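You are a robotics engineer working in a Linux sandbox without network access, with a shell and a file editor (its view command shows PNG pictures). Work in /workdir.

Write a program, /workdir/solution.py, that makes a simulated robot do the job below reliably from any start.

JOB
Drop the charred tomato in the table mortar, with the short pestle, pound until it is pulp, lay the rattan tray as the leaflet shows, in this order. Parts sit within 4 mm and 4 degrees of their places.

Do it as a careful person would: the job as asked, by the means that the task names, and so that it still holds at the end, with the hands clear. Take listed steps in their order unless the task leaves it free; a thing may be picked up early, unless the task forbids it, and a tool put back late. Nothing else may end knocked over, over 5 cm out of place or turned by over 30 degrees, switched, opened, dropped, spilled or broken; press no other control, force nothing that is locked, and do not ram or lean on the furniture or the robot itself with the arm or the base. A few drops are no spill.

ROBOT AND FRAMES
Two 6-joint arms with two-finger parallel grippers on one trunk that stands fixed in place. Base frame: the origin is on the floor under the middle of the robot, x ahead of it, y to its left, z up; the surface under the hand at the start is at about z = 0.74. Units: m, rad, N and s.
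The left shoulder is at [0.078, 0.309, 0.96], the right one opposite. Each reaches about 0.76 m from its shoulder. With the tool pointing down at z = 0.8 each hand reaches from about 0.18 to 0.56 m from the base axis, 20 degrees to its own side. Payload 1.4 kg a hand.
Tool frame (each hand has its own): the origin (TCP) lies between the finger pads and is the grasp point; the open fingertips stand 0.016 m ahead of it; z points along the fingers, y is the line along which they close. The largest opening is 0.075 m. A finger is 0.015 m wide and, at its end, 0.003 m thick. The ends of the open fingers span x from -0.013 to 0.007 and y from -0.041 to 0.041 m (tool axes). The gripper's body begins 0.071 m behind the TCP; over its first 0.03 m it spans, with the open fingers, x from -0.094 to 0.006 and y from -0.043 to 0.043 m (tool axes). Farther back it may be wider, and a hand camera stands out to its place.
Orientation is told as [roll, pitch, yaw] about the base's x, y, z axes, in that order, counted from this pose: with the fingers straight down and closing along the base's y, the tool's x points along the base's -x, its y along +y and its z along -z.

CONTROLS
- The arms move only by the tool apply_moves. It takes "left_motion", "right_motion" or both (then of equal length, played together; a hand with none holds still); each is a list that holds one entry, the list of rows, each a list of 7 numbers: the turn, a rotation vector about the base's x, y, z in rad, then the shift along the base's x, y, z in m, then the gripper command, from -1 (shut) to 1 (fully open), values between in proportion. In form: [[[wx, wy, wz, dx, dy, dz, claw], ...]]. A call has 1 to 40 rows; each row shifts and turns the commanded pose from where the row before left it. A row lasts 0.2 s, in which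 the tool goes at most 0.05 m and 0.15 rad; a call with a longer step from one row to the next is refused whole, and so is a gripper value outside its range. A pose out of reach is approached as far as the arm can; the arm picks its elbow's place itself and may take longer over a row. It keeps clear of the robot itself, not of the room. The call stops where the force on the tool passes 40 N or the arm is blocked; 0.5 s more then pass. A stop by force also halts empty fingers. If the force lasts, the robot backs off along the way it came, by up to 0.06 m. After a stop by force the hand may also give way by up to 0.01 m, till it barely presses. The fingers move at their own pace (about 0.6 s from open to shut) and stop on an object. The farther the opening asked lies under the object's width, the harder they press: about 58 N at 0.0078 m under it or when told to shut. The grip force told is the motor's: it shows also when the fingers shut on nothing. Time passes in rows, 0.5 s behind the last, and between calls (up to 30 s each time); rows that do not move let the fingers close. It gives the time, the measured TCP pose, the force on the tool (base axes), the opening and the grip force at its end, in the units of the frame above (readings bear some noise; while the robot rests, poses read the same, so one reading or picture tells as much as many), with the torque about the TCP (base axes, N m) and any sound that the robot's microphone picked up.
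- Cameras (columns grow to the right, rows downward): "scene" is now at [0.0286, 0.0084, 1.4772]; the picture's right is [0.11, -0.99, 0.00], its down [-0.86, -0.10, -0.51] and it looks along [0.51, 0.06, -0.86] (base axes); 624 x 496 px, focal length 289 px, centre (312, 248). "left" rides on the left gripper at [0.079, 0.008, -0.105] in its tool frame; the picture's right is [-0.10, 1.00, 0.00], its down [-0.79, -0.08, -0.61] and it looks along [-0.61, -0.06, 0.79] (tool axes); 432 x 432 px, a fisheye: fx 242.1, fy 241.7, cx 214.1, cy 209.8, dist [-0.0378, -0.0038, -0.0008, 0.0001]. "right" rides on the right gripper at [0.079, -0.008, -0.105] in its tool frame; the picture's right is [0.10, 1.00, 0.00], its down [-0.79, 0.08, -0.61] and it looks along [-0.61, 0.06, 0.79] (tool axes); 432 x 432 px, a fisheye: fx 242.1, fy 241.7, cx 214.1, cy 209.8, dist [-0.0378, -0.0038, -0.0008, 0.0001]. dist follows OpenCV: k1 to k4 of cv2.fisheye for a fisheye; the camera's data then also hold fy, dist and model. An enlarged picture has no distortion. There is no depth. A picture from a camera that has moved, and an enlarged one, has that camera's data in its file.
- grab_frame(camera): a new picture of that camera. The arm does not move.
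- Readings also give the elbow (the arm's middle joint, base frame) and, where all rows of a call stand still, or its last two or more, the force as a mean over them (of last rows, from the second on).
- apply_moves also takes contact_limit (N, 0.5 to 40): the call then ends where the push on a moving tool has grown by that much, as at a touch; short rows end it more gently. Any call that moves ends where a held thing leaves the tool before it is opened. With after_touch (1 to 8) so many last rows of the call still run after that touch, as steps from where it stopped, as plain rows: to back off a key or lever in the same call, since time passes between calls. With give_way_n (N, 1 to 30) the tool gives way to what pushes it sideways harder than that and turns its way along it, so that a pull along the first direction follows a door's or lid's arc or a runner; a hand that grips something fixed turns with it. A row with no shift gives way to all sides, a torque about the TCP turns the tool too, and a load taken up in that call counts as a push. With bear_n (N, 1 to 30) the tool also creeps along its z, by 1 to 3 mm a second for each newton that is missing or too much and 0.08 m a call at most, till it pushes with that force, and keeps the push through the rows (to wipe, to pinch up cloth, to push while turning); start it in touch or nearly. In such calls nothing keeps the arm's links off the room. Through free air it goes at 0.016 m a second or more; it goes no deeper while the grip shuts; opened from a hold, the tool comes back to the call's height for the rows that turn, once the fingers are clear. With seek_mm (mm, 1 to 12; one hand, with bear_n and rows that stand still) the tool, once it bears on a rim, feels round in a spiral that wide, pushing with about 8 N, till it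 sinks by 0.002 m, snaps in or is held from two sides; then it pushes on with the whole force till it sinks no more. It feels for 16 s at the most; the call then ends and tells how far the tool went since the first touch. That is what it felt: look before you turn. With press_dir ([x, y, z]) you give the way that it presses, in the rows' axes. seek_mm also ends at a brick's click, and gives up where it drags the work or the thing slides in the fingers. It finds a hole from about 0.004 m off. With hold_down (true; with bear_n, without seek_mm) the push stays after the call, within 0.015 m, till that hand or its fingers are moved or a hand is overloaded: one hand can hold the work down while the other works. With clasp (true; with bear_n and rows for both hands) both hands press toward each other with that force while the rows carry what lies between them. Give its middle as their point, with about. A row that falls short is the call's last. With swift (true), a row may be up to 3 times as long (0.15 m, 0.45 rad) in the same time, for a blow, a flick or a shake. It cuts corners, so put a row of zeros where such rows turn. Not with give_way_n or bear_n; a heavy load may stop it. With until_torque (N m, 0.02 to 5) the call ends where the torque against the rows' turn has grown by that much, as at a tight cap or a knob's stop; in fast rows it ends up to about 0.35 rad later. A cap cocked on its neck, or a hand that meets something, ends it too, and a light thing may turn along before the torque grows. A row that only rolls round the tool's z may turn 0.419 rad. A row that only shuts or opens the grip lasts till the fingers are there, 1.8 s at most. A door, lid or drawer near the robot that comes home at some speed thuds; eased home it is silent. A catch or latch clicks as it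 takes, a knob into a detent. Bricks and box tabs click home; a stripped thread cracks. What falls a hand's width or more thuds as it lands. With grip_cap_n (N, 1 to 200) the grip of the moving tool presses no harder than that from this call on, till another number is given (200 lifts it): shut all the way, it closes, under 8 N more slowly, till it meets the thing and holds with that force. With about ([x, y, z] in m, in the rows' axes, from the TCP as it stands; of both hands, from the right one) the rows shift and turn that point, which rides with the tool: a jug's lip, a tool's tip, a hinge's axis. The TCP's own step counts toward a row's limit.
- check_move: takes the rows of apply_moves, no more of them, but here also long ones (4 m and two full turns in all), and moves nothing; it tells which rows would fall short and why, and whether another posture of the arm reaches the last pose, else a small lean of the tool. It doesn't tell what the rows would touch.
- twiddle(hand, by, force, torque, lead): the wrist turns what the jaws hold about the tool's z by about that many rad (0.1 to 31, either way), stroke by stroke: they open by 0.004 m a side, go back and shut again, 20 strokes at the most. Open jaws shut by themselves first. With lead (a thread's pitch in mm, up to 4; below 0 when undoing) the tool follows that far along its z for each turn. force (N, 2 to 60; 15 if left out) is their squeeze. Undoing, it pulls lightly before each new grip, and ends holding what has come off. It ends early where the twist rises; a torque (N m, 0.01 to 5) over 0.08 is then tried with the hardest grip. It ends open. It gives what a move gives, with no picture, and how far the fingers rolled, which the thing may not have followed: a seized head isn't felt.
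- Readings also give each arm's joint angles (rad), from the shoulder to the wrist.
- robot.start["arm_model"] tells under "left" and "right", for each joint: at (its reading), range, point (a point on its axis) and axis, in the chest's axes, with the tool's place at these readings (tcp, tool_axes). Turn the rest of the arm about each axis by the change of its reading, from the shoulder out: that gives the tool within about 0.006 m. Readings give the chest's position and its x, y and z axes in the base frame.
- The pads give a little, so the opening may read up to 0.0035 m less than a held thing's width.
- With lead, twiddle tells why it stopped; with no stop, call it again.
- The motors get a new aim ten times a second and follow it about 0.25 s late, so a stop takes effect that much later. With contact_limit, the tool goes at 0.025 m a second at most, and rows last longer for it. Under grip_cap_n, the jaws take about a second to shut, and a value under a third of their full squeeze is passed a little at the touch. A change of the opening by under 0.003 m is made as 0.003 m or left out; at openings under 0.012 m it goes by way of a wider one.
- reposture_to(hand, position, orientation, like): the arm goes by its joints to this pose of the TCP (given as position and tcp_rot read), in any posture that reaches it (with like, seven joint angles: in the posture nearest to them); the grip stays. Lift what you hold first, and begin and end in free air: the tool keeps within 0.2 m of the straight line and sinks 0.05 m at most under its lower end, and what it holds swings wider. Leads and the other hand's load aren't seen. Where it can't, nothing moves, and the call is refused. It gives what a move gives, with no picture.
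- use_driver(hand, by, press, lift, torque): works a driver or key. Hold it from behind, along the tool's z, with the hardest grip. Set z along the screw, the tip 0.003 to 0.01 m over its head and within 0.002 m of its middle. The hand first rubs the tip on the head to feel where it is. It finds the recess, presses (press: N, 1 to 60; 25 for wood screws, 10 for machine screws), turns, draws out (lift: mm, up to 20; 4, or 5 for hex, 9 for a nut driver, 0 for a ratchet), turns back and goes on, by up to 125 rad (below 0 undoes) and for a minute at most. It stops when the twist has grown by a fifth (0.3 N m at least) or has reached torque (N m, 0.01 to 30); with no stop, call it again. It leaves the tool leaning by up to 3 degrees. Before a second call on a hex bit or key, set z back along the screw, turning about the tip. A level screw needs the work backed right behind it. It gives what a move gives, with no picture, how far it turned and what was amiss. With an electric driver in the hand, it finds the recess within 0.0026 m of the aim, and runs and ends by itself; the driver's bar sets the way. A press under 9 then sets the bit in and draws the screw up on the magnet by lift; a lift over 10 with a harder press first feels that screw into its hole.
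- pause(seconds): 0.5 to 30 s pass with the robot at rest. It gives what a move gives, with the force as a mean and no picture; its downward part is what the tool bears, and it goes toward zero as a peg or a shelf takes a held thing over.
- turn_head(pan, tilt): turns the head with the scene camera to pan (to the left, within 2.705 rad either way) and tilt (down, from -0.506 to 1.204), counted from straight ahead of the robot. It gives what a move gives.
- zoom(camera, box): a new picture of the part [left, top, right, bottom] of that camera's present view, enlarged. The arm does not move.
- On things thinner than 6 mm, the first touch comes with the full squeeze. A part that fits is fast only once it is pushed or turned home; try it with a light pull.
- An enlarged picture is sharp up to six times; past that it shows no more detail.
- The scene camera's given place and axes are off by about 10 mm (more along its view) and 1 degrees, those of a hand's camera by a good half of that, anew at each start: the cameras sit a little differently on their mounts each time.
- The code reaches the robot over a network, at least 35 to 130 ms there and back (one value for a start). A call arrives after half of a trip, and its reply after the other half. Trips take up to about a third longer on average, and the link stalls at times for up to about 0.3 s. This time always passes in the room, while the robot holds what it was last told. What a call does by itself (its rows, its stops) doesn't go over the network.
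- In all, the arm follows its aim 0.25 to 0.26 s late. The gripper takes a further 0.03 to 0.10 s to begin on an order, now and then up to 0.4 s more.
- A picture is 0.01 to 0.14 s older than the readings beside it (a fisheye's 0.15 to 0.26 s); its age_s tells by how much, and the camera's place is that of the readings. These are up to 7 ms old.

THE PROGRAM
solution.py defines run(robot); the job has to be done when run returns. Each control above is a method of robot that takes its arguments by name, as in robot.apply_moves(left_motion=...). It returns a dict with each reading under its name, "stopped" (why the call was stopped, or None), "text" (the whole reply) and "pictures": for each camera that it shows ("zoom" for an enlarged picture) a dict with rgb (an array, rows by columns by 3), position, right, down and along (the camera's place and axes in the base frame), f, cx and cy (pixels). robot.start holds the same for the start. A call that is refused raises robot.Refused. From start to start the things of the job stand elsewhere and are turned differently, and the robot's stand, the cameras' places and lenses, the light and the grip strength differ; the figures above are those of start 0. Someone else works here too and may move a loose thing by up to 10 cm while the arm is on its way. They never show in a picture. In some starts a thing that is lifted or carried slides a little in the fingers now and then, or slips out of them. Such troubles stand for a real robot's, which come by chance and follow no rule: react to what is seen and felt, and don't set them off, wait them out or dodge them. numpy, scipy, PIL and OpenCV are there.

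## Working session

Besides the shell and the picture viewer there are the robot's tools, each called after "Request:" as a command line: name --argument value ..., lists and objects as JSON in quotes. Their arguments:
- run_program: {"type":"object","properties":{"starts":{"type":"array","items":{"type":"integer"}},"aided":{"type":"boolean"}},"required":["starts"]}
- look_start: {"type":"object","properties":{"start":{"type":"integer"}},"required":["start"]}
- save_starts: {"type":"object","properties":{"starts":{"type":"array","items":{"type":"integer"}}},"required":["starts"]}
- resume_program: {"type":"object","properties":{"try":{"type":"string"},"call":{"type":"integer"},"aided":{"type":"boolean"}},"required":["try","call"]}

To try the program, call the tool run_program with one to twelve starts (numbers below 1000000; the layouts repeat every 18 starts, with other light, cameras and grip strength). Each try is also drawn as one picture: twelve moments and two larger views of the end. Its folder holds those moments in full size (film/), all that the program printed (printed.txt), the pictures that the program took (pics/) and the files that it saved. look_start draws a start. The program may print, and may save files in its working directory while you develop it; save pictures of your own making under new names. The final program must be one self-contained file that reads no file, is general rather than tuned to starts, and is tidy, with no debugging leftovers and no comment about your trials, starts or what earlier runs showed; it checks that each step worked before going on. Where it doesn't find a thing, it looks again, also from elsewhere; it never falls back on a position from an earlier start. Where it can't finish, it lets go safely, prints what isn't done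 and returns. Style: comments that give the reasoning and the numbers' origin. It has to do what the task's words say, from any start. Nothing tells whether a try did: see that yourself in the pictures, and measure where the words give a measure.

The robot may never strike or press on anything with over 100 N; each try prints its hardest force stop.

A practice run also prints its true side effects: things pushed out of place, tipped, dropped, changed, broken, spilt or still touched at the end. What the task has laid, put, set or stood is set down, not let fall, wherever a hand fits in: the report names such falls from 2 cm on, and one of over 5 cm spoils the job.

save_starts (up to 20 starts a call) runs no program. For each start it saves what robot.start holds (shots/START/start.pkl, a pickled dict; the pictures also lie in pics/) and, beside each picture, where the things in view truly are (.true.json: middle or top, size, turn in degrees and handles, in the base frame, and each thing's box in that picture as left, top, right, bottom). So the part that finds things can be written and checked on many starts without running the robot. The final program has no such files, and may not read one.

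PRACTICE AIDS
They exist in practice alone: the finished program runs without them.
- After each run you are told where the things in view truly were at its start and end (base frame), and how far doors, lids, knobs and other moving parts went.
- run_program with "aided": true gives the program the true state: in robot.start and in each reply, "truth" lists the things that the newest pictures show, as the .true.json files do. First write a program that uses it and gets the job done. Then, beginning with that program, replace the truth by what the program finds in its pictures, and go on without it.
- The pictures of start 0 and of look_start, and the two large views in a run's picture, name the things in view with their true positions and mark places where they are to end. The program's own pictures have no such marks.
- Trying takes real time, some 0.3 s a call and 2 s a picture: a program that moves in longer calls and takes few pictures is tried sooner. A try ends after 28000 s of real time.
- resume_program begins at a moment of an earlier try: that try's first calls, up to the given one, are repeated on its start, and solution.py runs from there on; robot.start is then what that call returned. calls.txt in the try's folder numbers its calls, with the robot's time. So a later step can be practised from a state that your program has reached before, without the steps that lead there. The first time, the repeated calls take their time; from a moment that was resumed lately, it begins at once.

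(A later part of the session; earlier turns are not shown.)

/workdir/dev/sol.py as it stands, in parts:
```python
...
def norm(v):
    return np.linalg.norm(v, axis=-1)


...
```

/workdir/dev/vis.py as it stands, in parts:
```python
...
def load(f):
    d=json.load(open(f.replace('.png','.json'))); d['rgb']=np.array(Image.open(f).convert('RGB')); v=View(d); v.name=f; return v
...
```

```bash
cd /workdir/dev; cat src/50_table.py src/60_gripper.py; ps aux | grep -E "t21|python" | head
```

```text
# ---------------------------------------------------------------------------------------------
# The table as the scene camera sees it
# ---------------------------------------------------------------------------------------------

# What there is to find.  Tall things come first, so that what they hide is allowed for.
STOCK = {"mortar": 1, "cup": 1, "pestle": 1, "basket": 3, "lid": 3, "rice ball": 3,
         "tomato": 1, "aubergine": 3}
ROUND = ("tomato", "aubergine", "rice ball")    # their outlines tell nothing of a lean
PERCHED = np.radians(3.5)


class Table:
    def __init__(self, robot):
        self.robot = robot
        self.cast = colour_cast(robot.start["pictures"]["scene"]["rgb"])
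        self.camera = View(robot.start["pictures"]["scene"], self.cast)
        self.things, self.mats, self.stock = [], [], dict(STOCK)
        self.tray, self.weave, self.lost = Thing("tray", [0, 0, TABLE]), None, []

    def all(self, kind):
        return [t for t in self.things if t.kind == kind]

    def picture(self, middle=None, radius=None):
        """The whole view, or an enlargement of a ball round middle, with the fitted camera pose."""
        if middle is None:
            picture = self.robot.grab_frame(camera="scene")["pictures"]["scene"]
        else:
            depth = (middle - self.camera.p) @ self.camera.axes[:, 2]
            half = radius * self.camera.focal[0] / depth
            limit = np.array(self.camera.open.shape[::-1]) - half
            centre = self.camera.project(middle).clip(half, limit)
            box = np.r_[centre - half, centre + half].tolist()
            picture = self.robot.zoom(camera="scene", box=box)["pictures"]["zoom"]
        view = View(picture, self.cast)
        view.p, view.axes = self.camera.p, self.camera.axes
        return view

    def places(self, kind):
        """Where things of this kind belong: the farthest first, lest one be in another's way."""
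        vessel, height = SEATS[kind]
        offsets = RINGS.get(kind, [np.zeros(3)])
        places = [Place(t, offset + height * UP) for t in self.all(vessel) for offset in offsets]
        return sorted(places, key=lambda place: -place.p[0])

    def inside_mats(self, points):
        """How far within a mat's edge the points lie."""
        return np.max([np.full(points.shape[:-1], -1.0)]
                      + [depth_within(mat, points) for mat in self.mats], axis=0)

    def ground(self, points):
        """The points dropped onto the table, a mat or the tray."""
        z = TABLE + MAT_FLOOR * (self.inside_mats(points) > 0)
        on_tray = norm(points[..., :2] - self.tray.p[:2]) < self.tray.shape.radius - 0.012
        return np.insert(points[..., :2], 2, np.where(on_tray, TABLE + TRAY_FLOOR, z), axis=-1)

    def find_tray(self):
        """Finds the tray and the mats in the whole view, and returns an enlargement of the tray."""
        feet = lattice(np.arange(0.2, 0.8, 0.008), np.arange(-0.4, 0.4, 0.008), [TABLE])
        for _ in range(3):
            whole = self.picture()
            found = candidates(whole, "tray", feet, pose_doubt=doubt(0.03, 0.03))
            tray = max(found, key=lambda t: likeness(whole, t), default=None)
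            if found and likeness(whole, tray) > 0.45:
                break
        else:
            raise Setback("the rattan tray is not to be seen")
        self.tray.p = whole.on_level(whole.project(tray.p), TABLE)
        green = (hue_gap(whole.tones, "mat") == 0).astype(np.uint8)
        green = cv2.morphologyEx(green, cv2.MORPH_CLOSE, np.ones((3, 3), np.uint8))
        self.mats = []
        for contour in cv2.findContours(green, cv2.RETR_EXTERNAL, cv2.CHAIN_APPROX_NONE)[0]:
            edge = whole.on_level(contour[:, 0], TABLE + 1.5 * MAT_FLOOR)
            box = cv2.minAreaRect(edge[:, :2].astype(np.float32))
            if min(box[1]) > 0.18 and norm(box[0] - tray.p[:2]) < 0.55:
                self.mats.append(cv2.convexHull(cv2.boxPoints(box))[:, 0].astype(float))
        return self.tray_picture()

    def read_tray(self, view):
        """Takes the weave, and the tray's turn from its rings, which are redder than the floor."""
        def redness(yaw):
            return sample(red, view.project(self.tray.p + rings @ turn("z", -yaw))).mean()

        circle = heading(np.linspace(0, 2 * np.pi, 60, endpoint=False))
        rings = np.vstack([RINGS[kind][:, None] + (SHAPES[kind].radius + 4.5 * MM) * circle
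                           for kind in ("basket", "aubergine")]) + (TRAY_FLOOR + 3 * MM) * UP
        red = blur(view.tones[..., 1].clip(0.28, 0.42), 1.5)
        rough = max(np.radians(np.arange(-60, 60)), key=redness)
        self.tray.axes = turn("z", max(rough + np.radians(np.arange(-1, 1, 0.1)), key=redness))
        self.weave = Weave(view, self.tray, self.things)

    def footing(self, kind, points):
        """The points dropped to where such a thing would stand, in its vessel if need be."""
        feet = self.ground(points)
        for place in self.places(kind) if kind in SEATS else ():
            feet[norm((feet - place.p)[..., :2]) < 0.015, 2] = place.p[2]
        return feet

    def feet(self, view, kind):
        """Where in this view a thing of this kind could stand, on a 4 mm grid."""
        feet = self.tray.p + lattice(np.arange(-0.35, 0.3, 0.004), np.arange(-0.7, 0.7, 0.004), [0])
        return self.footing(kind, feet[view.shows(view.project(feet + 0.03 * UP))])

    def missing(self):
        return [kind for kind, count in self.stock.items() if len(self.all(kind)) < count]

    def search(self, views):
        for kind in self.missing():
            found = [(view, thing) for view in views
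                     for thing in candidates(view, kind, self.feet(view, kind), self.things)]
            while found and kind in self.missing():
                view, best = max(found, key=lambda pair: likeness(*pair, self.things))
                if likeness(view, best, self.things) < 0.6:
                    break
                self.enter(best)
                found = [(v, t) for v, t in found if norm(t.p - best.p) > 1.5 * t.shape.radius]

    def enter(self, found):
        """Lists a thing.  If one like it was lost, it is that one, which plans may refer to."""
        thing = min((t for t in self.lost if t.kind == found.kind),
                    key=lambda t: norm(t.p - found.p), default=found)
        thing.p, thing.axes = found.p, found.axes
        self.things.append(thing)
        self.lost = [t for t in self.lost if t is not thing]

    def lose(self, thing):
        self.things.remove(thing)
        self.lost.append(thing)

    def tray_picture(self):
        return self.picture(self.tray.p + 0.085 * UP, 0.18)

    def mat_pictures(self):
        return [self.picture(np.r_[mat.mean(0), TABLE + 0.03], 0.19) for mat in self.mats]

    def survey(self):
        """The first look: finds everything, and the scene camera's own errors.

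        The parts are of known size and stand level, so what they seem to lean or float is the
        camera's error.  The tray tells it roughly, all parts together finely.
        """
        views, self.things = [self.find_tray()], [self.tray]
        for reaches in ((12, 6, 3, 2), (2, 2)):
            fit(views, {t: STANDING for t in self.things if t.kind != "tomato"}, reaches=reaches,
                camera=(self.tray.p, doubt(1e-6, 0.02, 0.02)))
            self.camera.p, self.camera.axes = views[0].p, views[0].axes
            if len(views) == 1:
                views = [self.find_tray()] + self.mat_pictures()
                fit(views[:1], {self.tray: STANDING})
                self.search(views[1:])
        self.read_tray(views[0])

    def track_tray(self):
        """Follows the tray by its weave, or else finds it anew, and gives its picture."""
        tray, view = self.tray, self.tray_picture()
        marks = self.weave.marks(view, self.things, 8 * MM)
        if marks is None or len(marks[0]) < 25:
            view = self.find_tray()
            fit([view], {tray: STANDING}, self.things)
            self.read_tray(view)
            return view
        was, now = marks[0], view.on_level(marks[1], tray.p[2] + TRAY_FLOOR)
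        a, b = was - was.mean(0), now - now.mean(0)
        twist = turn("z", np.arctan2(np.cross(a, b)[:, 2].sum(), (a * b).sum()))
        tray.p, tray.axes = now.mean(0) + twist @ (tray.p - was.mean(0)), twist @ tray.axes
        return view

    def redness(self, mortar):
        """How bright in red the darkest quarter of the mortar's contents is."""
        view = self.picture(mortar.middle, 0.15)
        points = lattice(*[np.arange(-0.026, 0.027, 0.002)] * 2, [0.035])
        points = mortar.p + points[norm(points[:, :2]) < 0.026]
        seen = mortar.hit(view.p, unit(points - view.p)) > norm(points - view.p)
        return np.percentile(sample(view.rgb[..., 0], view.project(points[seen])), 25)

    def measure(self, view, thing):
        """Corrects a thing's pose.  False if it is no longer there."""
        others = [t for t in self.things if t is not thing]
        shown, whole = (len(visible_outline(view, thing, hiding)[0]) for hiding in (others, ()))
        if shown < 15 or any(t.kind == "lid" and norm((t.p - thing.p)[:2]) < 0.015 for t in others):
            return True
        seen = Thing(thing.kind, self.footing(thing.kind, thing.middle))
        fit([view], {seen: doubt(3 * MM, 0.01 * MM)}, others, (8, 5, 3, 2))
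        # A part that has caught on a ring or a rim leans by 5 degrees or more, whereas one that
        # stands flat never seems to lean by more than 3.
        if thing.kind not in ROUND:
            leaning = seen.copy()
            fit([view], {leaning: doubt(3 * MM, 3 * MM, 0.1)}, others, (8, 5, 3, 2))
            if (leaning.lean > PERCHED
                    and support(view, leaning, others) > support(view, seen, others) + 0.1):
                seen = leaning
                seen.p = view.on_level(view.project(seen.p), self.footing(seen.kind, seen.p)[2]
                                       + seen.shape.profile[1, 0] * np.sin(seen.lean))
        if likeness(view, seen, others) > 0.45:
            thing.p, thing.axes = seen.p, seen.axes
            return True
        return shown < 0.7 * whole and cover(view, thing, others) > 0.5

    def review(self, held=()):
        """Measures every part again, and looks for those that are no longer where they were."""
        views = [self.track_tray()] + self.mat_pictures()
        for thing in [t for t in self.things[1:] if t not in held]:
            view = max(views, key=lambda v: len(visible_outline(v, thing)[0]))
            if not view.shows(view.project(thing.middle)):
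                view = self.picture(thing.middle, 0.15)
                views.append(view)
            if not self.measure(view, thing):
                self.lose(thing)
        self.search(views)
        for side in (1, -1):
            if self.missing():
                self.search([self.picture(self.tray.p + [-0.03, 0.35 * side, 0], 0.3)])


def depth_within(polygon, points):
    """How far the points lie inside a convex polygon whose corners run anticlockwise."""
    inward = unit(np.roll(polygon, -1, 0) - polygon)[:, ::-1] * [-1, 1]
    return (points[..., :2] @ inward.T - (polygon * inward).sum(1)).min(-1)


# ---------------------------------------------------------------------------------------------
# The gripper, in the tool frame: from its stated sizes and its outline in the hand camera.
# Tables are in mm, and a finger's y counts from its pad outward.
# ---------------------------------------------------------------------------------------------

FULL_OPENING = 0.075
FINGER_SKYLINE = MM * np.array([(-55.7, 2.5, -40), (-7.4, -0.7, 13.1), (4.2, 0.1, 16.7),
                                (6.3, 3.0, 15.2), (4.8, 3.4, 7.9), (6, 13.7, -30)])
FINGER_HULL = MM * np.array([(7, 0, 14), (7, 4, 14), (2, 0, 17), (2, 4, 17), (-7, 0, 14),
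                             (-55, 0, -38), (-80, 0, -72), (7, 0, -72), (7, 21, -72),
                             (3, 19, -35), (-30, 30, -50), (-30, 32, -72), (-10, 32, -90)])
PALM = MM * np.array([-50, 0, -35])  # the camera sees only the gripper's body below this point


def gripper_spheres(opening):
    """Spheres that fill the gripper: centres, radii, and the room that each should be given."""
    spheres = []
    for z in (14.5, 10, 5, 0, -6, -13, -21, -30, -42, -58):
        radius = np.interp(z, [-45, -30, 8, 16], [22, 13.7, 3.4, 3]) / 2
        back = np.interp(z, [-71, -40, 13], [-85, -56, -7.4])
        y = opening / MM / 2 + radius
        spheres += [(x, side * y, z, radius, 2 + radius / 3) for side in (1, -1)
                    for x in np.linspace(back + radius, 6 - radius, 4)]
    spheres += [(x, y, -87, 18, 7) for x in (-78, -44, -10) for y in (-32, 0, 32)]    # palm
    spheres += [(-44, 0, -125, 34, 7), (-44, 0, -170, 45, 7)]                         # motor, wrist
    spheres += [(15, 0, -135, 15, 7), (50, 0, -128, 15, 7), (88, 0, -117, 25, 7)]     # camera
    spheres = np.array(spheres) * MM
    return spheres[:, :3], spheres[:, 3], spheres[:, 4]


def gaps(points, things):
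    """How far each point is from the table and the things."""
    gap = points[..., 2] - TABLE - MAT_FLOOR
    flat = points.reshape(-1, 3)
    low, high = flat.min(0), flat.max(0)
    for solid in (solid for thing in things for solid in thing.solids()):
        if norm(solid.middle - solid.middle.clip(low, high)) < solid.size + 0.06:
            gap = np.minimum(gap, solid.distance(points))
    return gap


def carried_along(points, p, axes):
    """Points of the tool frame at each of the tool's poses."""
    return p[..., None, :] + points @ np.swapaxes(axes, -1, -2)


def mask_gripper(view, opening):
    """Strikes the gripper from a view that is posed in the tool frame."""
    for side in (1, -1):
        corners = (FINGER_HULL + [0, opening / 2, 0]) * [1, side, 1]
        hull = cv2.convexHull(np.round(view.project(corners)).astype(np.int32))
        cv2.fillPoly(view.open, [hull], 0)
        cv2.polylines(view.open, [hull], True, 0, 9)
    view.open[int(view.project(PALM)[1]):] = 0


def mask_rings(view, tray):
    """Strikes the tray's rings from a view: they can pass for the edge of a part held over them."""
    circle = heading(np.linspace(0, 2 * np.pi, 60))
    for ring in tray.solids()[1:]:
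        for radius, height in ring.shape.profile[1:-1]:
            pixels = view.project(ring.p + radius * circle + height * UP)
            cv2.polylines(view.open, [np.round(pixels).astype(np.int32)], True, 0, 5)


def find_mount(views, opening):
    """Where the camera sits on the tool, from the dark fingers' edges in its pictures.

    The views are posed at the nominal mount.  Their mean blurs away what is behind the fingers.
    """
    view = views[0]
    light = blur(np.mean([v.rgb.max(2) for v in views], 0), 0.6)
    along = np.r_[np.linspace(0.05, 0.95, 14), 1.5, 2.4, 2.5, 2.6, 3.5, np.linspace(4.05, 4.95, 14)]
    sides = np.diff(FINGER_SKYLINE, axis=0)[along.astype(int)]
    points = FINGER_SKYLINE[along.astype(int)] + sides * (along % 1)[:, None] + [0, opening / 2, 0]
    points = np.vstack([points, points * [1, -1, 1]])
    sides = np.vstack([sides, sides * [-1, 1, -1]])
    normals = unit(view.project(points + 1e-3 * sides) - view.project(points))[:, ::-1] * [1, -1]

    # First a search over three times the mount's stated error, then a fit to the edges found.
    slope = np.dstack(np.gradient(blur(np.log(light + 10), 1.5))[::-1])
    shifts = MM * lattice(*[np.arange(-16, 17)] * 2, np.arange(-33, 34, 3)) @ view.axes.T
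    rise = (sample(slope, view.project(points - shifts[:, None])) * normals).sum(2)
    start, axes = view.p, view.axes
    spread = np.array([0.006, 0.006, 0.006, 0.007, 0.007, 0.007])

    def pixels(change):
        view.p, view.axes = start + change[:3], rot(change[3:]) @ axes
        return view.project(points)

    def misfit(change, edges):
        off = ((pixels(change) - edges) * normals).sum(1) / 0.3
        return np.r_[np.sign(off) * np.sqrt(2 * np.log1p(off ** 2 / 2)), change / spread]

    change = np.r_[shifts[rise.clip(-0.02, 0.06).sum(1).argmax()], 0, 0, 0]
    for reach in (5, 3, 2):
        steps, at = np.arange(-reach - 1, reach + 1.01, 0.25), pixels(change)
        levels = sample(light, at[:, None] + normals[:, None] * steps[:, None])
        jump, steps = levels[:, 8:] - levels[:, :-8], steps[4:-4]
        best = steps[(jump / (levels[:, :-8] + 10)).argmax(1)]
        weight = np.maximum(jump, 0) ** 3 * (abs(steps - best[:, None]) < 1.6) + 1e-9
        edges = at + normals * (weight @ steps / weight.sum(1))[:, None]
        change = least_squares(misfit, change, x_scale=spread, args=(edges,)).x
    pixels(change)
    return view.p, view.axes


agent     8468  0.0  0.0   4320  2680 ?        S    20:53   0:00 grep -E t21|python
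```

```bash
cd /workdir/dev; cat hs.py wrap.py build.py ed.py; ls /workdir; ls /workdir/* | head -120
```

```text
"""held-part cases with truth"""
from ev import *
def cases(kind,*runs,only=None):
    for d in sorted(sum([glob.glob(f'/workdir/runs/{a}*') for a in runs],[])):
        if not os.path.exists(d+'/rec.pkl'): continue
        R=records(d); calls={r['n']:r for r in R if r['kind']=='call'}
        try: F=frame(R)
        except Exception: continue
        prev=None
        for r in R:
            if r['kind']!='look' or r.get('glance'): continue
            h=r['arm']['hold']; fresh=not prev; prev=h
            if not(h and h[0]==kind) or (only and r['n'] not in only): continue
            a,v=look_view(d,R,r); p,ax=r['pose']; tr,tilt=true_mid(calls[r['n']],kind,p+ax@mid(Thing(*h)),F)
            def reset(a=a,r=r): a.hold=Thing(*r['before']['arm']['hold']); a.follow_load()
            yield f"{d[14:17]}_{d[23:]}/{r['n']}",a,v,fresh,tr,tilt,reset
# ======== development wrapper ========
import pickle, time, copy, traceback, os, glob
cv2.setNumThreads(1)
np.set_printoptions(precision=1, suppress=True, linewidth=200)
LOG = open('log.txt', 'w'); REC = open('rec.pkl', 'wb'); STATE = {'n': 0, 't': 0, 'job': None}
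def log(*a): print(f"{STATE['n']:3d} {STATE['t']:.0f}", *a, file=LOG, flush=True)
def rec(kind, **k): pickle.dump(dict(kind=kind, n=STATE['n'], **k), REC); REC.flush()
def ser(t): return None if t is None else (t.kind, t.p.copy(), t.axes.copy())
def arm_state(a): return dict({k: copy.copy(v) for k, v in a.__dict__.items() if k not in ('robot', 'table', 'reading', 'load', 'hold', 'lifted', 'origin')}, reading={k: v for k, v in a.reading.items() if k not in ('pictures', 'arm_model', 'truth')}, hold=ser(a.hold), load=a.table.things.index(a.load) if a.load in a.table.things else None)
def table_state(T): return dict(things=[ser(t) for t in T.things], mats=T.mats, stock=dict(T.stock), cam=(T.camera.p, T.camera.axes), cast=T.cast)
class Spy:
    def __init__(s, r): s.r = r; s.start = r.start; s.Refused = r.Refused
    def __getattr__(s, name):
        def f(**k):
            o = getattr(s.r, name)(**k); STATE['n'] += 1; STATE['t'] = o.get('time', STATE['t'])
            rec('call', name=name, args=k, reply={a: b for a, b in o.items() if a != 'pictures'})
            extra = [l for l in o['text'].split('\n') if not l.startswith(('time', 'left', 'right', 'chest', 'head')) and l.strip()] if name == 'apply_moves' else []
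            if o.get('stopped') or any(w in o['text'] for w in ('sound', 'heard', 'reach', 'thud')): log('  !!', o.get('stopped'), extra)
            return o
        return f
def around(owner, name):
    def deco(fn):
        orig = owner[name] if isinstance(owner, dict) else getattr(owner, name)
        w = lambda *a, **k: fn(orig, *a, **k)
        owner.__setitem__(name, w) if isinstance(owner, dict) else setattr(owner, name, w)
    return deco
G = globals()
@around(Arm, 'look')
def _(orig, a, *x, **k):
    before = dict(arm=arm_state(a), table=table_state(a.table)); p0, R0 = a.pose(); h0 = ser(a.hold)
    try: return orig(a, *x, **k)
    finally:
        p, R = a.pose(); rec('look', before=before, arm=arm_state(a), table=table_state(a.table), pose=(p, R))
        log('  look', (p - p0) * 1e3, np.degrees(rotvec(R @ R0.T)), *(['held', (a.hold.p - h0[1]) * 1e3, np.degrees(rotvec(a.hold.axes @ h0[2].T)), 'lean %.1f' % np.degrees(a.load.lean)] if h0 and a.hold else []))
@around(G, 'drift')
def _(orig, a, v): r = orig(a, v); log('  drift %.2f' % r); return r
@around(Arm, 'glance')
def _(orig, a):
    import sys
    if sys._getframe(2).f_code.co_name != 'put': return orig(a)
    before = dict(arm=arm_state(a), table=table_state(a.table)); p0, R0 = a.pose(); v = orig(a); p, R = a.pose()
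    rec('look', before=before, arm=arm_state(a), table=table_state(a.table), pose=(p, R), glance=True); log('  glance', (p - p0) * 1e3, np.degrees(rotvec(R @ R0.T))); return v
@around(Arm, 'calibrate')
def _(orig, a):
    m = a.mount[0]; orig(a); e = a.errors; log('calibrated', a.hand, len(a.sightings), 'mount', (a.mount[0] - m) * 1e3, np.degrees(e[:6]), e[12:15] * 1e3, np.degrees(e[15:18]))
@around(Arm, 'settle')
def _(orig, a, p, axes, tol, up, point=np.zeros(3), **k):
    off = lambda: (a.pose()[0] + a.pose()[1] @ point - p - axes @ point) * 1e3
    o = off(); n = STATE['n']; r = orig(a, p, axes, tol, up, point, **k); log('  settle', STATE['n'] - n, o, off(), 'ang %.1f' % np.degrees(norm(rotvec(a.pose()[1] @ axes.T)))); return r
@around(Arm, 'take_up')
def _(orig, a, t): orig(a, t); log('  gripped w %.1f f %.1f' % (a.read('grip_width') * 1e3, a.read('grip_force')))
@around(G, 'sight')
def _(orig, a, t, *x, **k):
    p = t and t.p; r = orig(a, t, *x, **k)
    if t and t.kind != 'tray': log('  sight', t.kind, (t.p - p) * 1e3)
    return r
@around(G, 'pick')
def _(orig, a, t, pose, *x): log('PICK', a.hand, t.kind, t.p * 1e3, 'tilt %.0f' % np.degrees(np.arccos(-pose[1][2, 2]))); return orig(a, t, pose, *x)
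@around(G, 'put')
def _(orig, a, place, *x): STATE['place'] = place; log(' PUT', place.p * 1e3); return orig(a, place, *x)
@around(G, 'let_go')
def _(orig, a, *x, **k): log('  release off', (a.load.p - STATE.get('place', a.load).p) * 1e3, 'lean %.1f' % np.degrees(a.load.lean), 'F', a.read('ft_force')); return orig(a, *x, **k)
@around(Table, 'read_tray')
def _(orig, T, v): orig(T, v); rec('weave', rgb=v.rgb.astype(np.uint8), pose=(v.p, v.axes), focal=v.focal, centre=v.centre, tray=ser(T.tray)); log('tray', T.tray.p * 1e3, round(np.degrees(rotvec(T.tray.axes)[2]), 1), 'missing', T.missing())
@around(Table, 'review')
def _(orig, T, *x):
    before = table_state(T); old = {t: t.p for t in T.things}; n = STATE['n']; V = orig(T, *x)
    rec('review', first=n + 1, before=before, table=table_state(T), arms=[arm_state(a) for a in STATE['job'].arms], job={k: v for k, v in STATE['job'].__dict__.items() if isinstance(v, (bool, int, float, np.floating, np.bool_, set))})
    log('review', *[f'{t.kind} {(t.p - old[t]) * 1e3}' for t in T.things if t in old and norm(t.p - old[t]) > 1e-3], *[f'LOST {t.kind}' for t in old if t not in T.things], *[f'NEW {t.kind} {t.p * 1e3} {np.degrees(t.lean):.0f}' for t in T.things if t not in old]); return V
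@around(Job, '__init__')
def _(orig, j, r): orig(j, r); STATE['job'] = j
@around(Setback, '__init__')
def _(orig, s, m): orig(s, m); log('SETBACK', m)
@around(Arm, 'play')
def _(orig, a, rows, **k):
    orig(a, rows, **k)
    if k.get('swift'): log('  blow', (a.load.p - a.table.all('mortar')[0].p) * 1e3, a.read('ft_force'))
@around(Job, 'carry')
def _(orig, j, things, place):
    orig(j, things, place); kind = things[0].kind
    log('DONE', kind, min(((t.p - place.p) * 1e3 for t in j.table.all(kind)), key=norm, default=None))
@around(Arm, 'route')
def _(orig, a, s, g):
    r = orig(a, s, g); m = r[1][3:-3]
    if len(m) and m.min() < 0.015: log('  route room %.0f at %d/%d' % (m.min() * 1e3, m.argmin() + 3, len(r[1])))
    return r
@around(Arm, 'lower')
def _(orig, a, g): n = STATE['n']; r = orig(a, g); log('  lower', STATE['n'] - n, (a.load.p - g) * 1e3, 'F', a.read('ft_force')); return r
@around(Table, 'redness')
def _(orig, T, m): r = orig(T, m); log('redness %.0f' % r); return r
def records(d):
    f = open(d + '/rec.pkl', 'rb'); out = []
    while True:
        try: out.append(pickle.load(f))
        except EOFError: return out
def restore(robot, d, n):
    """The job as it was at the review that ended with call n."""
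    import json
    from PIL import Image
    R = records(d); s = [r for r in R if r['kind'] == 'review' and r['n'] == n][0]; w = [r for r in R if r['kind'] == 'weave' and r['n'] <= n][0]
    robot.start = dict(robot.start, pictures={c: dict(json.load(open(f'{d}/pics/000_{c}.json')), rgb=np.array(Image.open(f'{d}/pics/000_{c}.png').convert('RGB'))) for c in ('scene', 'left', 'right')})
    open('parent.txt', 'w').write(d)
    j = Job(robot); T = j.table; t = s['table']; T.things = [Thing(*x) for x in t['things']]; T.tray = T.all('tray')[0]; T.mats, T.stock = t['mats'], t['stock']; T.camera.p, T.camera.axes = t['cam']
    v = View(dict(robot.start['pictures']['scene'], rgb=w['rgb']), T.cast); v.p, v.axes = w['pose']; v.focal, v.centre = w['focal'], w['centre']; tr = Thing(*w['tray']); T.weave = Weave(v, tr, [tr]); T.weave.tray = T.tray; rec(**{k: x for k, x in w.items() if k != 'n'})
    for a, st in zip(j.arms, s['arms']): a.__dict__.update(st)
    j.__dict__.update(s['job'])
    return j
_run = G.get('run')
def run(robot):
    t0 = time.time(); c0 = time.process_time()
    try: G.get('experiment', _run)(Spy(robot))
    except Exception: log(traceback.format_exc()); print(traceback.format_exc()[-100:])
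    log('end: real %.0f cpu %.0f' % (time.time() - t0, time.process_time() - c0))
import glob,sys
def source(): return ''.join(open(f).read() for f in sorted(glob.glob('/workdir/dev/src/*.py'))).rstrip()+'\n'
if __name__=='__main__':
    s=source(); open('/workdir/dev/sol.py','w').write(s)
    if len(sys.argv)>1:
        for f in sys.argv[1:]:
            if f!='final': s+='\n\n'+open(f).read()
        open('/workdir/solution.py','w').write(s)
import glob
def sub(old,new,count=1):
    hits=[f for f in glob.glob('/workdir/dev/src/*.py') if old in open(f).read()]
    assert len(hits)==1,(len(hits),old[:80])
    s=open(hits[0]).read(); assert s.count(old)==count,(s.count(old),old[:80]); open(hits[0],'w').write(s.replace(old,new))
def span(a,b,new):
    """replace from a up to (not including) b; b None = end of file"""
    hits=[f for f in glob.glob('/workdir/dev/src/*.py') if a in open(f).read()]
    assert len(hits)==1,(len(hits),a[:80])
    s=open(hits[0]).read(); assert s.count(a)==1,a; i=s.index(a); j=len(s) if b is None else s.index(b,i+1); open(hits[0],'w').write(s[:i]+new+s[j:])
dev
pics
runs
shots
solution.py
start0
/workdir/solution.py

/workdir/dev:
D.pkl
SC.pkl
a.png
all2.sh
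arm.py
arm2.py
arm3.py
b.png
b2.py
ba.py
ba2.py
balls.py
bg.py
build.py
chk.py
col.py
dims.py
e1.py
ed.py
ev.py
final_v6.py
fing.py
fr.py
h1.py
h2.py
h3.py
hand.pkl
hs.py
kin.py
m0.png
m1.png
m2.png
mont.py
mp.py
poses.pkl
poses2.pkl
q1.py
q2.py
raw.py
ring.py
ring2.py
rp.py
rs.py
show.py
sl2.py
slides.py
smoke.py
sol.py
src
src_v1
src_v2
src_v3
src_v4
src_v5
src_v6
survey.py
t1.py
t10.py
t11.py
t12.py
t13.py
t14.py
t15.py
t16.py
t17.py
t18.py
t19.py
t2.py
t20.py
t21.py
t2d.py
t3.py
t4.py
t5.py
t6.py
t7.py
t8.py
t9.py
tidy.py
tools.py
vis.py
weave.py
wrap.py
x1.py
x2.py
x3.py
x4.py
x5.py
x5c.py
zero.py

/workdir/pics:

/workdir/runs:
002_start1
003_start1
004_start0
004_start14
004_start3
005_start1
006_start1
007_start1
008_start0
008_start1
008_start3
009_start0
009_start3
010_start0
010_start1
010_start11
010_start3
010_start6
010_start7
011_start0
012_start20
012_start21
012_start22
```

```bash
cd /workdir/dev; cat /tmp/bash_jobs.1000/518b8e6bc1a4/stdout | tail; cat /tmp/bash_jobs.1000/518b8e6bc1a4/stderr | tail -5; cat > t22.py <<'EOF'
import pickle,numpy as np
np.set_printoptions(precision=1,suppress=True,linewidth=200)
D=pickle.load(open('/tmp/hA.pkl','rb'))+pickle.load(open('/tmp/hB.pkl','rb'))
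n=lambda e:np.linalg.norm(e[:2])
for kind in ('basket','mortar','lid','pestle'):
    C=[d for d in D if d['kind']==kind]
    if not C: continue
    print(kind,len(C),'time mean %.2f max %.1f'%(np.mean([d['t'] for d in C]),max(d['t'] for d in C)))
    def base(d): return (10 if d['fresh'] else 3)+(kind!='mortar')
    for thr in (0,0.6,0.7,0.75,0.82):
      for fav in (0,-0.05,-0.1,-0.15):
        E=[];used=0
        for d in C:
            F=d['fits'][:base(d)]
            for f in d['fits'][base(d):]:
                if max(x[0] for x in F)<thr: F=F+[(f[0],fav)+f[2:]]
            used+=len(F)>base(d)
            b=max(F,key=lambda f:f[0]+f[1]); E.append(b[2])
        E=np.array(E); h=np.linalg.norm(E[:,:2],axis=1)
        print('  thr',thr,'fav',fav,'used',used,'>2.5:',(h>2.5).sum(),'>4:',(h>4).sum(),'>8:',(h>8).sum(),'z>4',(abs(E[:,2])>4).sum(),'med %.2f'%np.median(h))
        if thr==0: break
EOF
python t22.py
```

```text
basket 371 time mean 0.25 max 3.0
  thr 0 fav 0 used 0 >2.5: 9 >4: 6 >8: 0 z>4 18 med 0.74
  thr 0.6 fav 0 used 2 >2.5: 9 >4: 6 >8: 1 z>4 16 med 0.74
  thr 0.6 fav -0.05 used 2 >2.5: 8 >4: 5 >8: 0 z>4 17 med 0.74
  thr 0.6 fav -0.1 used 2 >2.5: 8 >4: 5 >8: 0 z>4 17 med 0.74
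  thr 0.6 fav -0.15 used 2 >2.5: 9 >4: 6 >8: 0 z>4 18 med 0.74
  thr 0.7 fav 0 used 12 >2.5: 6 >4: 2 >8: 0 z>4 7 med 0.73
  thr 0.7 fav -0.05 used 12 >2.5: 7 >4: 4 >8: 0 z>4 10 med 0.73
  thr 0.7 fav -0.1 used 12 >2.5: 7 >4: 4 >8: 0 z>4 11 med 0.74
  thr 0.7 fav -0.15 used 12 >2.5: 8 >4: 5 >8: 0 z>4 15 med 0.74
  thr 0.75 fav 0 used 15 >2.5: 5 >4: 1 >8: 0 z>4 4 med 0.73
  thr 0.75 fav -0.05 used 15 >2.5: 6 >4: 3 >8: 0 z>4 7 med 0.73
  thr 0.75 fav -0.1 used 15 >2.5: 6 >4: 3 >8: 0 z>4 9 med 0.73
  thr 0.75 fav -0.15 used 15 >2.5: 7 >4: 4 >8: 0 z>4 14 med 0.74
  thr 0.82 fav 0 used 23 >2.5: 5 >4: 1 >8: 0 z>4 4 med 0.73
  thr 0.82 fav -0.05 used 23 >2.5: 6 >4: 3 >8: 0 z>4 6 med 0.73
  thr 0.82 fav -0.1 used 23 >2.5: 6 >4: 3 >8: 0 z>4 9 med 0.73
  thr 0.82 fav -0.15 used 23 >2.5: 7 >4: 4 >8: 0 z>4 13 med 0.74
mortar 72 time mean 1.74 max 4.7
  thr 0 fav 0 used 0 >2.5: 10 >4: 1 >8: 0 z>4 5 med 0.87
  thr 0.6 fav 0 used 2 >2.5: 10 >4: 1 >8: 0 z>4 5 med 0.87
  thr 0.6 fav -0.05 used 2 >2.5: 10 >4: 1 >8: 0 z>4 5 med 0.87
  thr 0.6 fav -0.1 used 2 >2.5: 10 >4: 1 >8: 0 z>4 5 med 0.87
  thr 0.6 fav -0.15 used 2 >2.5: 10 >4: 1 >8: 0 z>4 5 med 0.87
  thr 0.7 fav 0 used 11 >2.5: 11 >4: 1 >8: 0 z>4 5 med 0.87
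  thr 0.7 fav -0.05 used 11 >2.5: 10 >4: 1 >8: 0 z>4 5 med 0.87
  thr 0.7 fav -0.1 used 11 >2.5: 10 >4: 1 >8: 0 z>4 5 med 0.87
  thr 0.7 fav -0.15 used 11 >2.5: 10 >4: 1 >8: 0 z>4 5 med 0.87
  thr 0.75 fav 0 used 26 >2.5: 12 >4: 2 >8: 0 z>4 5 med 0.90
  thr 0.75 fav -0.05 used 26 >2.5: 10 >4: 1 >8: 0 z>4 5 med 0.87
  thr 0.75 fav -0.1 used 26 >2.5: 10 >4: 1 >8: 0 z>4 5 med 0.87
  thr 0.75 fav -0.15 used 26 >2.5: 10 >4: 1 >8: 0 z>4 5 med 0.87
  thr 0.82 fav 0 used 49 >2.5: 13 >4: 2 >8: 0 z>4 5 med 0.92
  thr 0.82 fav -0.05 used 49 >2.5: 11 >4: 1 >8: 0 z>4 5 med 0.87
  thr 0.82 fav -0.1 used 49 >2.5: 10 >4: 1 >8: 0 z>4 5 med 0.87
  thr 0.82 fav -0.15 used 49 >2.5: 10 >4: 1 >8: 0 z>4 5 med 0.87
lid 189 time mean 1.74 max 3.5
  thr 0 fav 0 used 0 >2.5: 4 >4: 0 >8: 0 z>4 0 med 0.70
  thr 0.6 fav 0 used 1 >2.5: 4 >4: 0 >8: 0 z>4 0 med 0.70
  thr 0.6 fav -0.05 used 1 >2.5: 4 >4: 0 >8: 0 z>4 0 med 0.70
  thr 0.6 fav -0.1 used 1 >2.5: 4 >4: 0 >8: 0 z>4 0 med 0.70
  thr 0.6 fav -0.15 used 1 >2.5: 4 >4: 0 >8: 0 z>4 0 med 0.70
  thr 0.7 fav 0 used 26 >2.5: 4 >4: 0 >8: 0 z>4 0 med 0.70
  thr 0.7 fav -0.05 used 26 >2.5: 4 >4: 0 >8: 0 z>4 0 med 0.70
  thr 0.7 fav -0.1 used 26 >2.5: 4 >4: 0 >8: 0 z>4 0 med 0.70
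  thr 0.7 fav -0.15 used 26 >2.5: 4 >4: 0 >8: 0 z>4 0 med 0.70
  thr 0.75 fav 0 used 78 >2.5: 6 >4: 0 >8: 0 z>4 0 med 0.71
  thr 0.75 fav -0.05 used 78 >2.5: 6 >4: 0 >8: 0 z>4 0 med 0.71
  thr 0.75 fav -0.1 used 78 >2.5: 5 >4: 0 >8: 0 z>4 0 med 0.71
  thr 0.75 fav -0.15 used 78 >2.5: 4 >4: 0 >8: 0 z>4 0 med 0.70
  thr 0.82 fav 0 used 148 >2.5: 9 >4: 0 >8: 0 z>4 1 med 0.75
  thr 0.82 fav -0.05 used 148 >2.5: 7 >4: 0 >8: 0 z>4 0 med 0.71
  thr 0.82 fav -0.1 used 148 >2.5: 5 >4: 0 >8: 0 z>4 0 med 0.71
  thr 0.82 fav -0.15 used 148 >2.5: 4 >4: 0 >8: 0 z>4 0 med 0.70
pestle 137 time mean 0.13 max 0.4
  thr 0 fav 0 used 0 >2.5: 2 >4: 0 >8: 0 z>4 0 med 0.64
  thr 0.6 fav 0 used 0 >2.5: 2 >4: 0 >8: 0 z>4 0 med 0.64
  thr 0.6 fav -0.05 used 0 >2.5: 2 >4: 0 >8: 0 z>4 0 med 0.64
  thr 0.6 fav -0.1 used 0 >2.5: 2 >4: 0 >8: 0 z>4 0 med 0.64
  thr 0.6 fav -0.15 used 0 >2.5: 2 >4: 0 >8: 0 z>4 0 med 0.64
  thr 0.7 fav 0 used 0 >2.5: 2 >4: 0 >8: 0 z>4 0 med 0.64
  thr 0.7 fav -0.05 used 0 >2.5: 2 >4: 0 >8: 0 z>4 0 med 0.64
  thr 0.7 fav -0.1 used 0 >2.5: 2 >4: 0 >8: 0 z>4 0 med 0.64
  thr 0.7 fav -0.15 used 0 >2.5: 2 >4: 0 >8: 0 z>4 0 med 0.64
  thr 0.75 fav 0 used 0 >2.5: 2 >4: 0 >8: 0 z>4 0 med 0.64
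  thr 0.75 fav -0.05 used 0 >2.5: 2 >4: 0 >8: 0 z>4 0 med 0.64
  thr 0.75 fav -0.1 used 0 >2.5: 2 >4: 0 >8: 0 z>4 0 med 0.64
  thr 0.75 fav -0.15 used 0 >2.5: 2 >4: 0 >8: 0 z>4 0 med 0.64
  thr 0.82 fav 0 used 0 >2.5: 2 >4: 0 >8: 0 z>4 0 med 0.64
  thr 0.82 fav -0.05 used 0 >2.5: 2 >4: 0 >8: 0 z>4 0 med 0.64
  thr 0.82 fav -0.1 used 0 >2.5: 2 >4: 0 >8: 0 z>4 0 med 0.64
  thr 0.82 fav -0.15 used 0 >2.5: 2 >4: 0 >8: 0 z>4 0 med 0.64
```

```bash
cd /workdir/dev; cat sl2.py; cat x5.py; ls /workdir/runs | tr '\n' ' '; df -h /workdir | tail -1
```

```text
"""true slides between consecutive looks"""
from ev import *
tot={}
for d in sorted(sum([glob.glob(f'/workdir/runs/{a}*') for a in sys.argv[1:]],[])):
    if not os.path.exists(d+'/rec.pkl'): continue
    R=records(d); calls={r['n']:r for r in R if r['kind']=='call'}
    try: F=frame(R)
    except Exception: continue
    prev=None; out=[]
    for r in R:
        if r['kind']=='call' and 'left the tool' in (r['reply'].get('stopped') or ''): out.append(f"{r['n']}OUT:{prev and prev[0][:3]}")
        if r['kind']!='look': continue
        h=r['arm']['hold']
        if not h: prev=None; continue
        p,ax=r['pose']; t=Thing(*h); tr,tilt=true_mid(calls[r['n']],t.kind,p+ax@mid(t),F)
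        if np.isnan(tr[0]): continue
        loc=(tr-p)@ax; rd=r['arm']['reading']; hand=r['arm']['hand']; w,f=rd[hand+'_grip_width']*1e3,rd[hand+'_grip_force']
        if prev and prev[0]==t.kind:
            dl=ax@(loc-prev[1])*1e3@turn('z',azimuth_of(ax))
            if norm(dl)>3.5: out.append(f"{r['n']}{t.kind[:3]}{np.round(dl).astype(int)}w{prev[2]:.0f}>{w:.0f} f{prev[3]:.0f} err{norm(tr-p-ax@mid(t))*1e3:.0f};".replace('  ',' ').replace('[ ','['))
        else: tot[t.kind]=tot.get(t.kind,0)+1
        prev=t.kind,loc,w,f
    if out: print(d[14:],*out)
print(tot)
def experiment(robot):
    j = restore(robot, '/workdir/runs/016_start42', RESUME); a = j.arms[0]; T = j.table; a.reading = robot.start; a.aim = a.read_pose()
    def true():
        L = [x for x in (a.reading['truth']['things'] if isinstance(a.reading['truth'], dict) else a.reading['truth']) if x['name'] == 'rice basket']
        p, ax = a.read_pose(); x = min(L, key=lambda x: norm(x['centre'] - p)); return np.array(x['centre']), x['tilt']
    def g(): return '%.1f/%.0f T%d' % (a.read('grip_width') * 1e3, a.read('grip_force'), true()[1])
    for tilt, du, dv, force, swing in CONFIGS:
        b = sorted(T.all('basket'), key=lambda t: t.p[0])[0]; home = b.p.copy(); gr = GRASPS['basket']
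        az = bearing(a, b.p) + np.radians(swing); axes = tool_axes(az, np.radians(tilt))
        p = b.p + gr.height * UP - gr.wall * heading(az + np.pi / 2) - axes @ gr.pad + du * MM * heading(az) + dv * MM * UP
        s = f'{tilt} du{du} dv{dv} f{force} sw{swing}:'
        try:
            a.opening = gr.opening
            if norm(a.pose()[0] - p) > 0.1: a.travel(p + 0.05 * UP, axes)
            else: a.glide(p + (0.04 - dv * MM) * UP, axes)
            sight(a, b); p = p + b.p - home; a.settle(p + (0.04 - dv * MM) * UP, axes, 3 * MM, SAG); a.glide(p, axes); a.settle(p, axes, MM, 1.3 * MM)
            a.grip(0, rows=8, grip_cap_n=force); s += ' ' + g()
            a.glide(p + 0.04 * UP, axes); s += ' > ' + g(); c0 = true()[0] - a.pose()[0]
            a.play([np.r_[0, 0, 0, v] for v in np.array([[0, 0, .016], [0, 0, .04], [0, 0, .04], [0, -.04, 0], [0, -.04, 0], [0, 0, 0], [0, .04, 0], [0, .04, 0], [0, 0, -.04], [0, 0, -.04], [0, 0, -.016], [0, 0, 0]])] * 2)
            s += ' > ' + g() + ' slid ' + str(np.round((true()[0] - a.pose()[0] - c0) * 1e3))
            a.glide(p + 2 * MM * UP, axes); a.grip(gr.opening); a.glide(p + (0.04 - dv * MM) * UP, axes)
        except Setback as e: print(s, e); break
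        print(s)
002_start1 003_start1 004_start0 004_start14 004_start3 005_start1 006_start1 007_start1 008_start0 008_start1 008_start3 009_start0 009_start3 010_start0 010_start1 010_start11 010_start3 010_start6 010_start7 011_start0 012_start20 012_start21 012_start22 012_start24 012_start25 012_start26 012_start29 012_start31 013_start18 013_start19 013_start21 013_start23 013_start27 013_start28 013_start30 013_start32 013_start33 013_start34 014_start18 014_start19 014_start21 014_start23 014_start27 014_start28 014_start30 014_start32 014_start33 014_start34 015_start25 015_start27 015_start28 015_start34 015_start35 015_start36 015_start37 015_start38 015_start39 015_start40 016_start25 016_start27 016_start28 016_start34 016_start41 016_start42 016_start43 016_start44 017_start25 018_start100 018_start101 018_start102 018_start103 018_start104 018_start105 018_start106 018_start107 018_start108 018_start109 019_start101 019_start102 019_start106 019_start107 020_start42 /dev/vda        252G  5.4G   76G   7% /
```

```bash
cd /workdir/dev; python build.py; OMP_NUM_THREADS=1 timeout 550 python sl2.py 014 015 016 019 2>&1 | cut -c1-600
```

```text
014_start28 291bas[0 0 -6]w4>4 f27 err8;
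014_start32 492lid[-1 3 2]w17>17 f27 err2;
015_start28 337bas[1 1 -4]w4>4 f27 err1;
016_start25 351OUT:ric 362OUT:None
016_start34 125mor[-2 2 -5]w10>10 f59 err4;
019_start101 273bas[10  4 -22]w6>2 f40 err12;
019_start102 161aub[-1 0 -5]w35>35 f11 err5; 167aub[1 0 5]w35>35 f11 err1;
{'tomato': 32, 'pestle': 32, 'mortar': 33, 'aubergine': 129, 'basket': 98, 'rice ball': 72, 'lid': 63}
```

```bash
cd /workdir/dev; grep -n "self.fits" src/*.py; sed -n '/def check_hold/,/def calibrate/p' src/70_arm.py | tail -16; cat all2.sh; cat chk.py; cat bg.py
```

```text
src/70_arm.py:185:        self.fits = fits
                guess(0, (10, 6, 3, 2), tip=tip)
        else:
            guess(-0.04 if load.kind in ROUND else 0.2, ())
        if load.kind != "mortar":   # too little of its outline shows to tell its distance
            guess(-0.12, (16, 10, 6, 3, 2), across=0.01)
        # A basket's bands can bear out 0.6 to 0.8 of a wrong outline.  So long as none fits
        # better, the load may have slid, as far as to the fingertips.
        for sunk, *tip in lattice(np.arange(0, 0.025, 0.006), np.unique(np.add.outer(tips, tips)), tips):
            if max(share for share, _, _ in fits) < 0.82:
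                guess(0, (10, 6, 3, 2), 4 * MM, sunk, tip)
        best = max(fits, key=lambda option: option[0] + option[1])[2]
        load.p, load.axes = best.p, best.axes
        self.take_up(load)
        self.fits = fits

    def calibrate(self):
export OMP_NUM_THREADS=1 OPENBLAS_NUM_THREADS=1; python t2.py 0 1 2 3 4 5 6 7 8 > /tmp/o1 2>&1 & sleep 2; python t2.py 9 10 11 12 13 14 15 16 17 > /tmp/o2 2>&1; wait; cat /tmp/o1 /tmp/o2
"""chk.py run...: last true offsets (aided runs)"""
from tools import *
def truths(R): return [(r['n'],r['reply']['truth']) for r in R if r['kind']=='call' and r['reply'].get('truth')]
def items(t): return t['things'] if isinstance(t,dict) else t
if __name__=='__main__':
  for d in sorted(sum([glob.glob(f'/workdir/runs/{a}*') for a in sys.argv[1:]],[])):
    R=records(d); last={}
    for n,t in truths(R):
        L=[(KIND[x['name']],np.array(x['centre'])*1e3,x) for x in items(t) if x['name'] in KIND]; tr=[x for x in L if x[0]=='tray']
        if not tr: continue
        c=tr[0][1]; yaw=[r for r in R if r['kind']=='weave'][0]['tray'][2]; ax=turn('z',np.radians(tr[0][2]['yaw']+90))
        for kind in ('mortar','aubergine','basket','rice ball','lid'):
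            for k,m in enumerate(RINGS.get(kind,RINGS['basket'])):
                p=c+ax@m*1e3
                for kk,q,x in L:
                    if kk==kind and norm((q-p)[:2])<15 and q[2]<{'mortar':853,'aubergine':829,'basket':848,'rice ball':848,'lid':885}[kind]:
                        ref=last['basket',k][2] if kind in('rice ball','lid') and ('basket',k) in last else p; last[kind,k]=((q-ref)[:2],x['tilt'],q)
    print(d[14:],*[f"{kind[:3]}"+''.join(f"({last[kind,k][0][0]:.0f},{last[kind,k][0][1]:.0f}"+(f" T{last[kind,k][1]})" if last[kind,k][1] else ")") for k in range(3) if (kind,k) in last) for kind in ('mortar','aubergine','basket','rice ball','lid')])
"""basket grips by tilt"""
from ev import *
rows={}
for d in sorted(sum([glob.glob(f'/workdir/runs/{a}*') for a in sys.argv[2:]],[])):
    if not os.path.exists(d+'/rec.pkl'): continue
    R=records(d); calls={r['n']:r for r in R if r['kind']=='call'}
    try: F=frame(R)
    except Exception: continue
    prev=None
    for r in R:
        if r['kind']!='look': continue
        h=r['arm']['hold']
        if h and h[0]==sys.argv[1] and not prev:
            p,ax=r['pose']; t=Thing(*h); tr,tilt=true_mid(calls[r['n']],t.kind,p+ax@mid(t),F); hand=r['arm']['hand']
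            g=lambda n:'%.1f/%.0f'%(calls[n]['reply'][hand+'_grip_width']*1e3,calls[n]['reply'][hand+'_grip_force'])
            rows.setdefault(int(round(np.degrees(np.arccos(-ax[2,2]))/6)*6),[]).append(f"{g(r['n']-2)}>{g(r['n']-1)} T{tilt:.0f}e{np.degrees(np.arccos((ax@t.axes)[2,2])):.0f};")
        prev=h
for k in sorted(rows): print(k,len(rows[k]),*rows[k][-16:])
```

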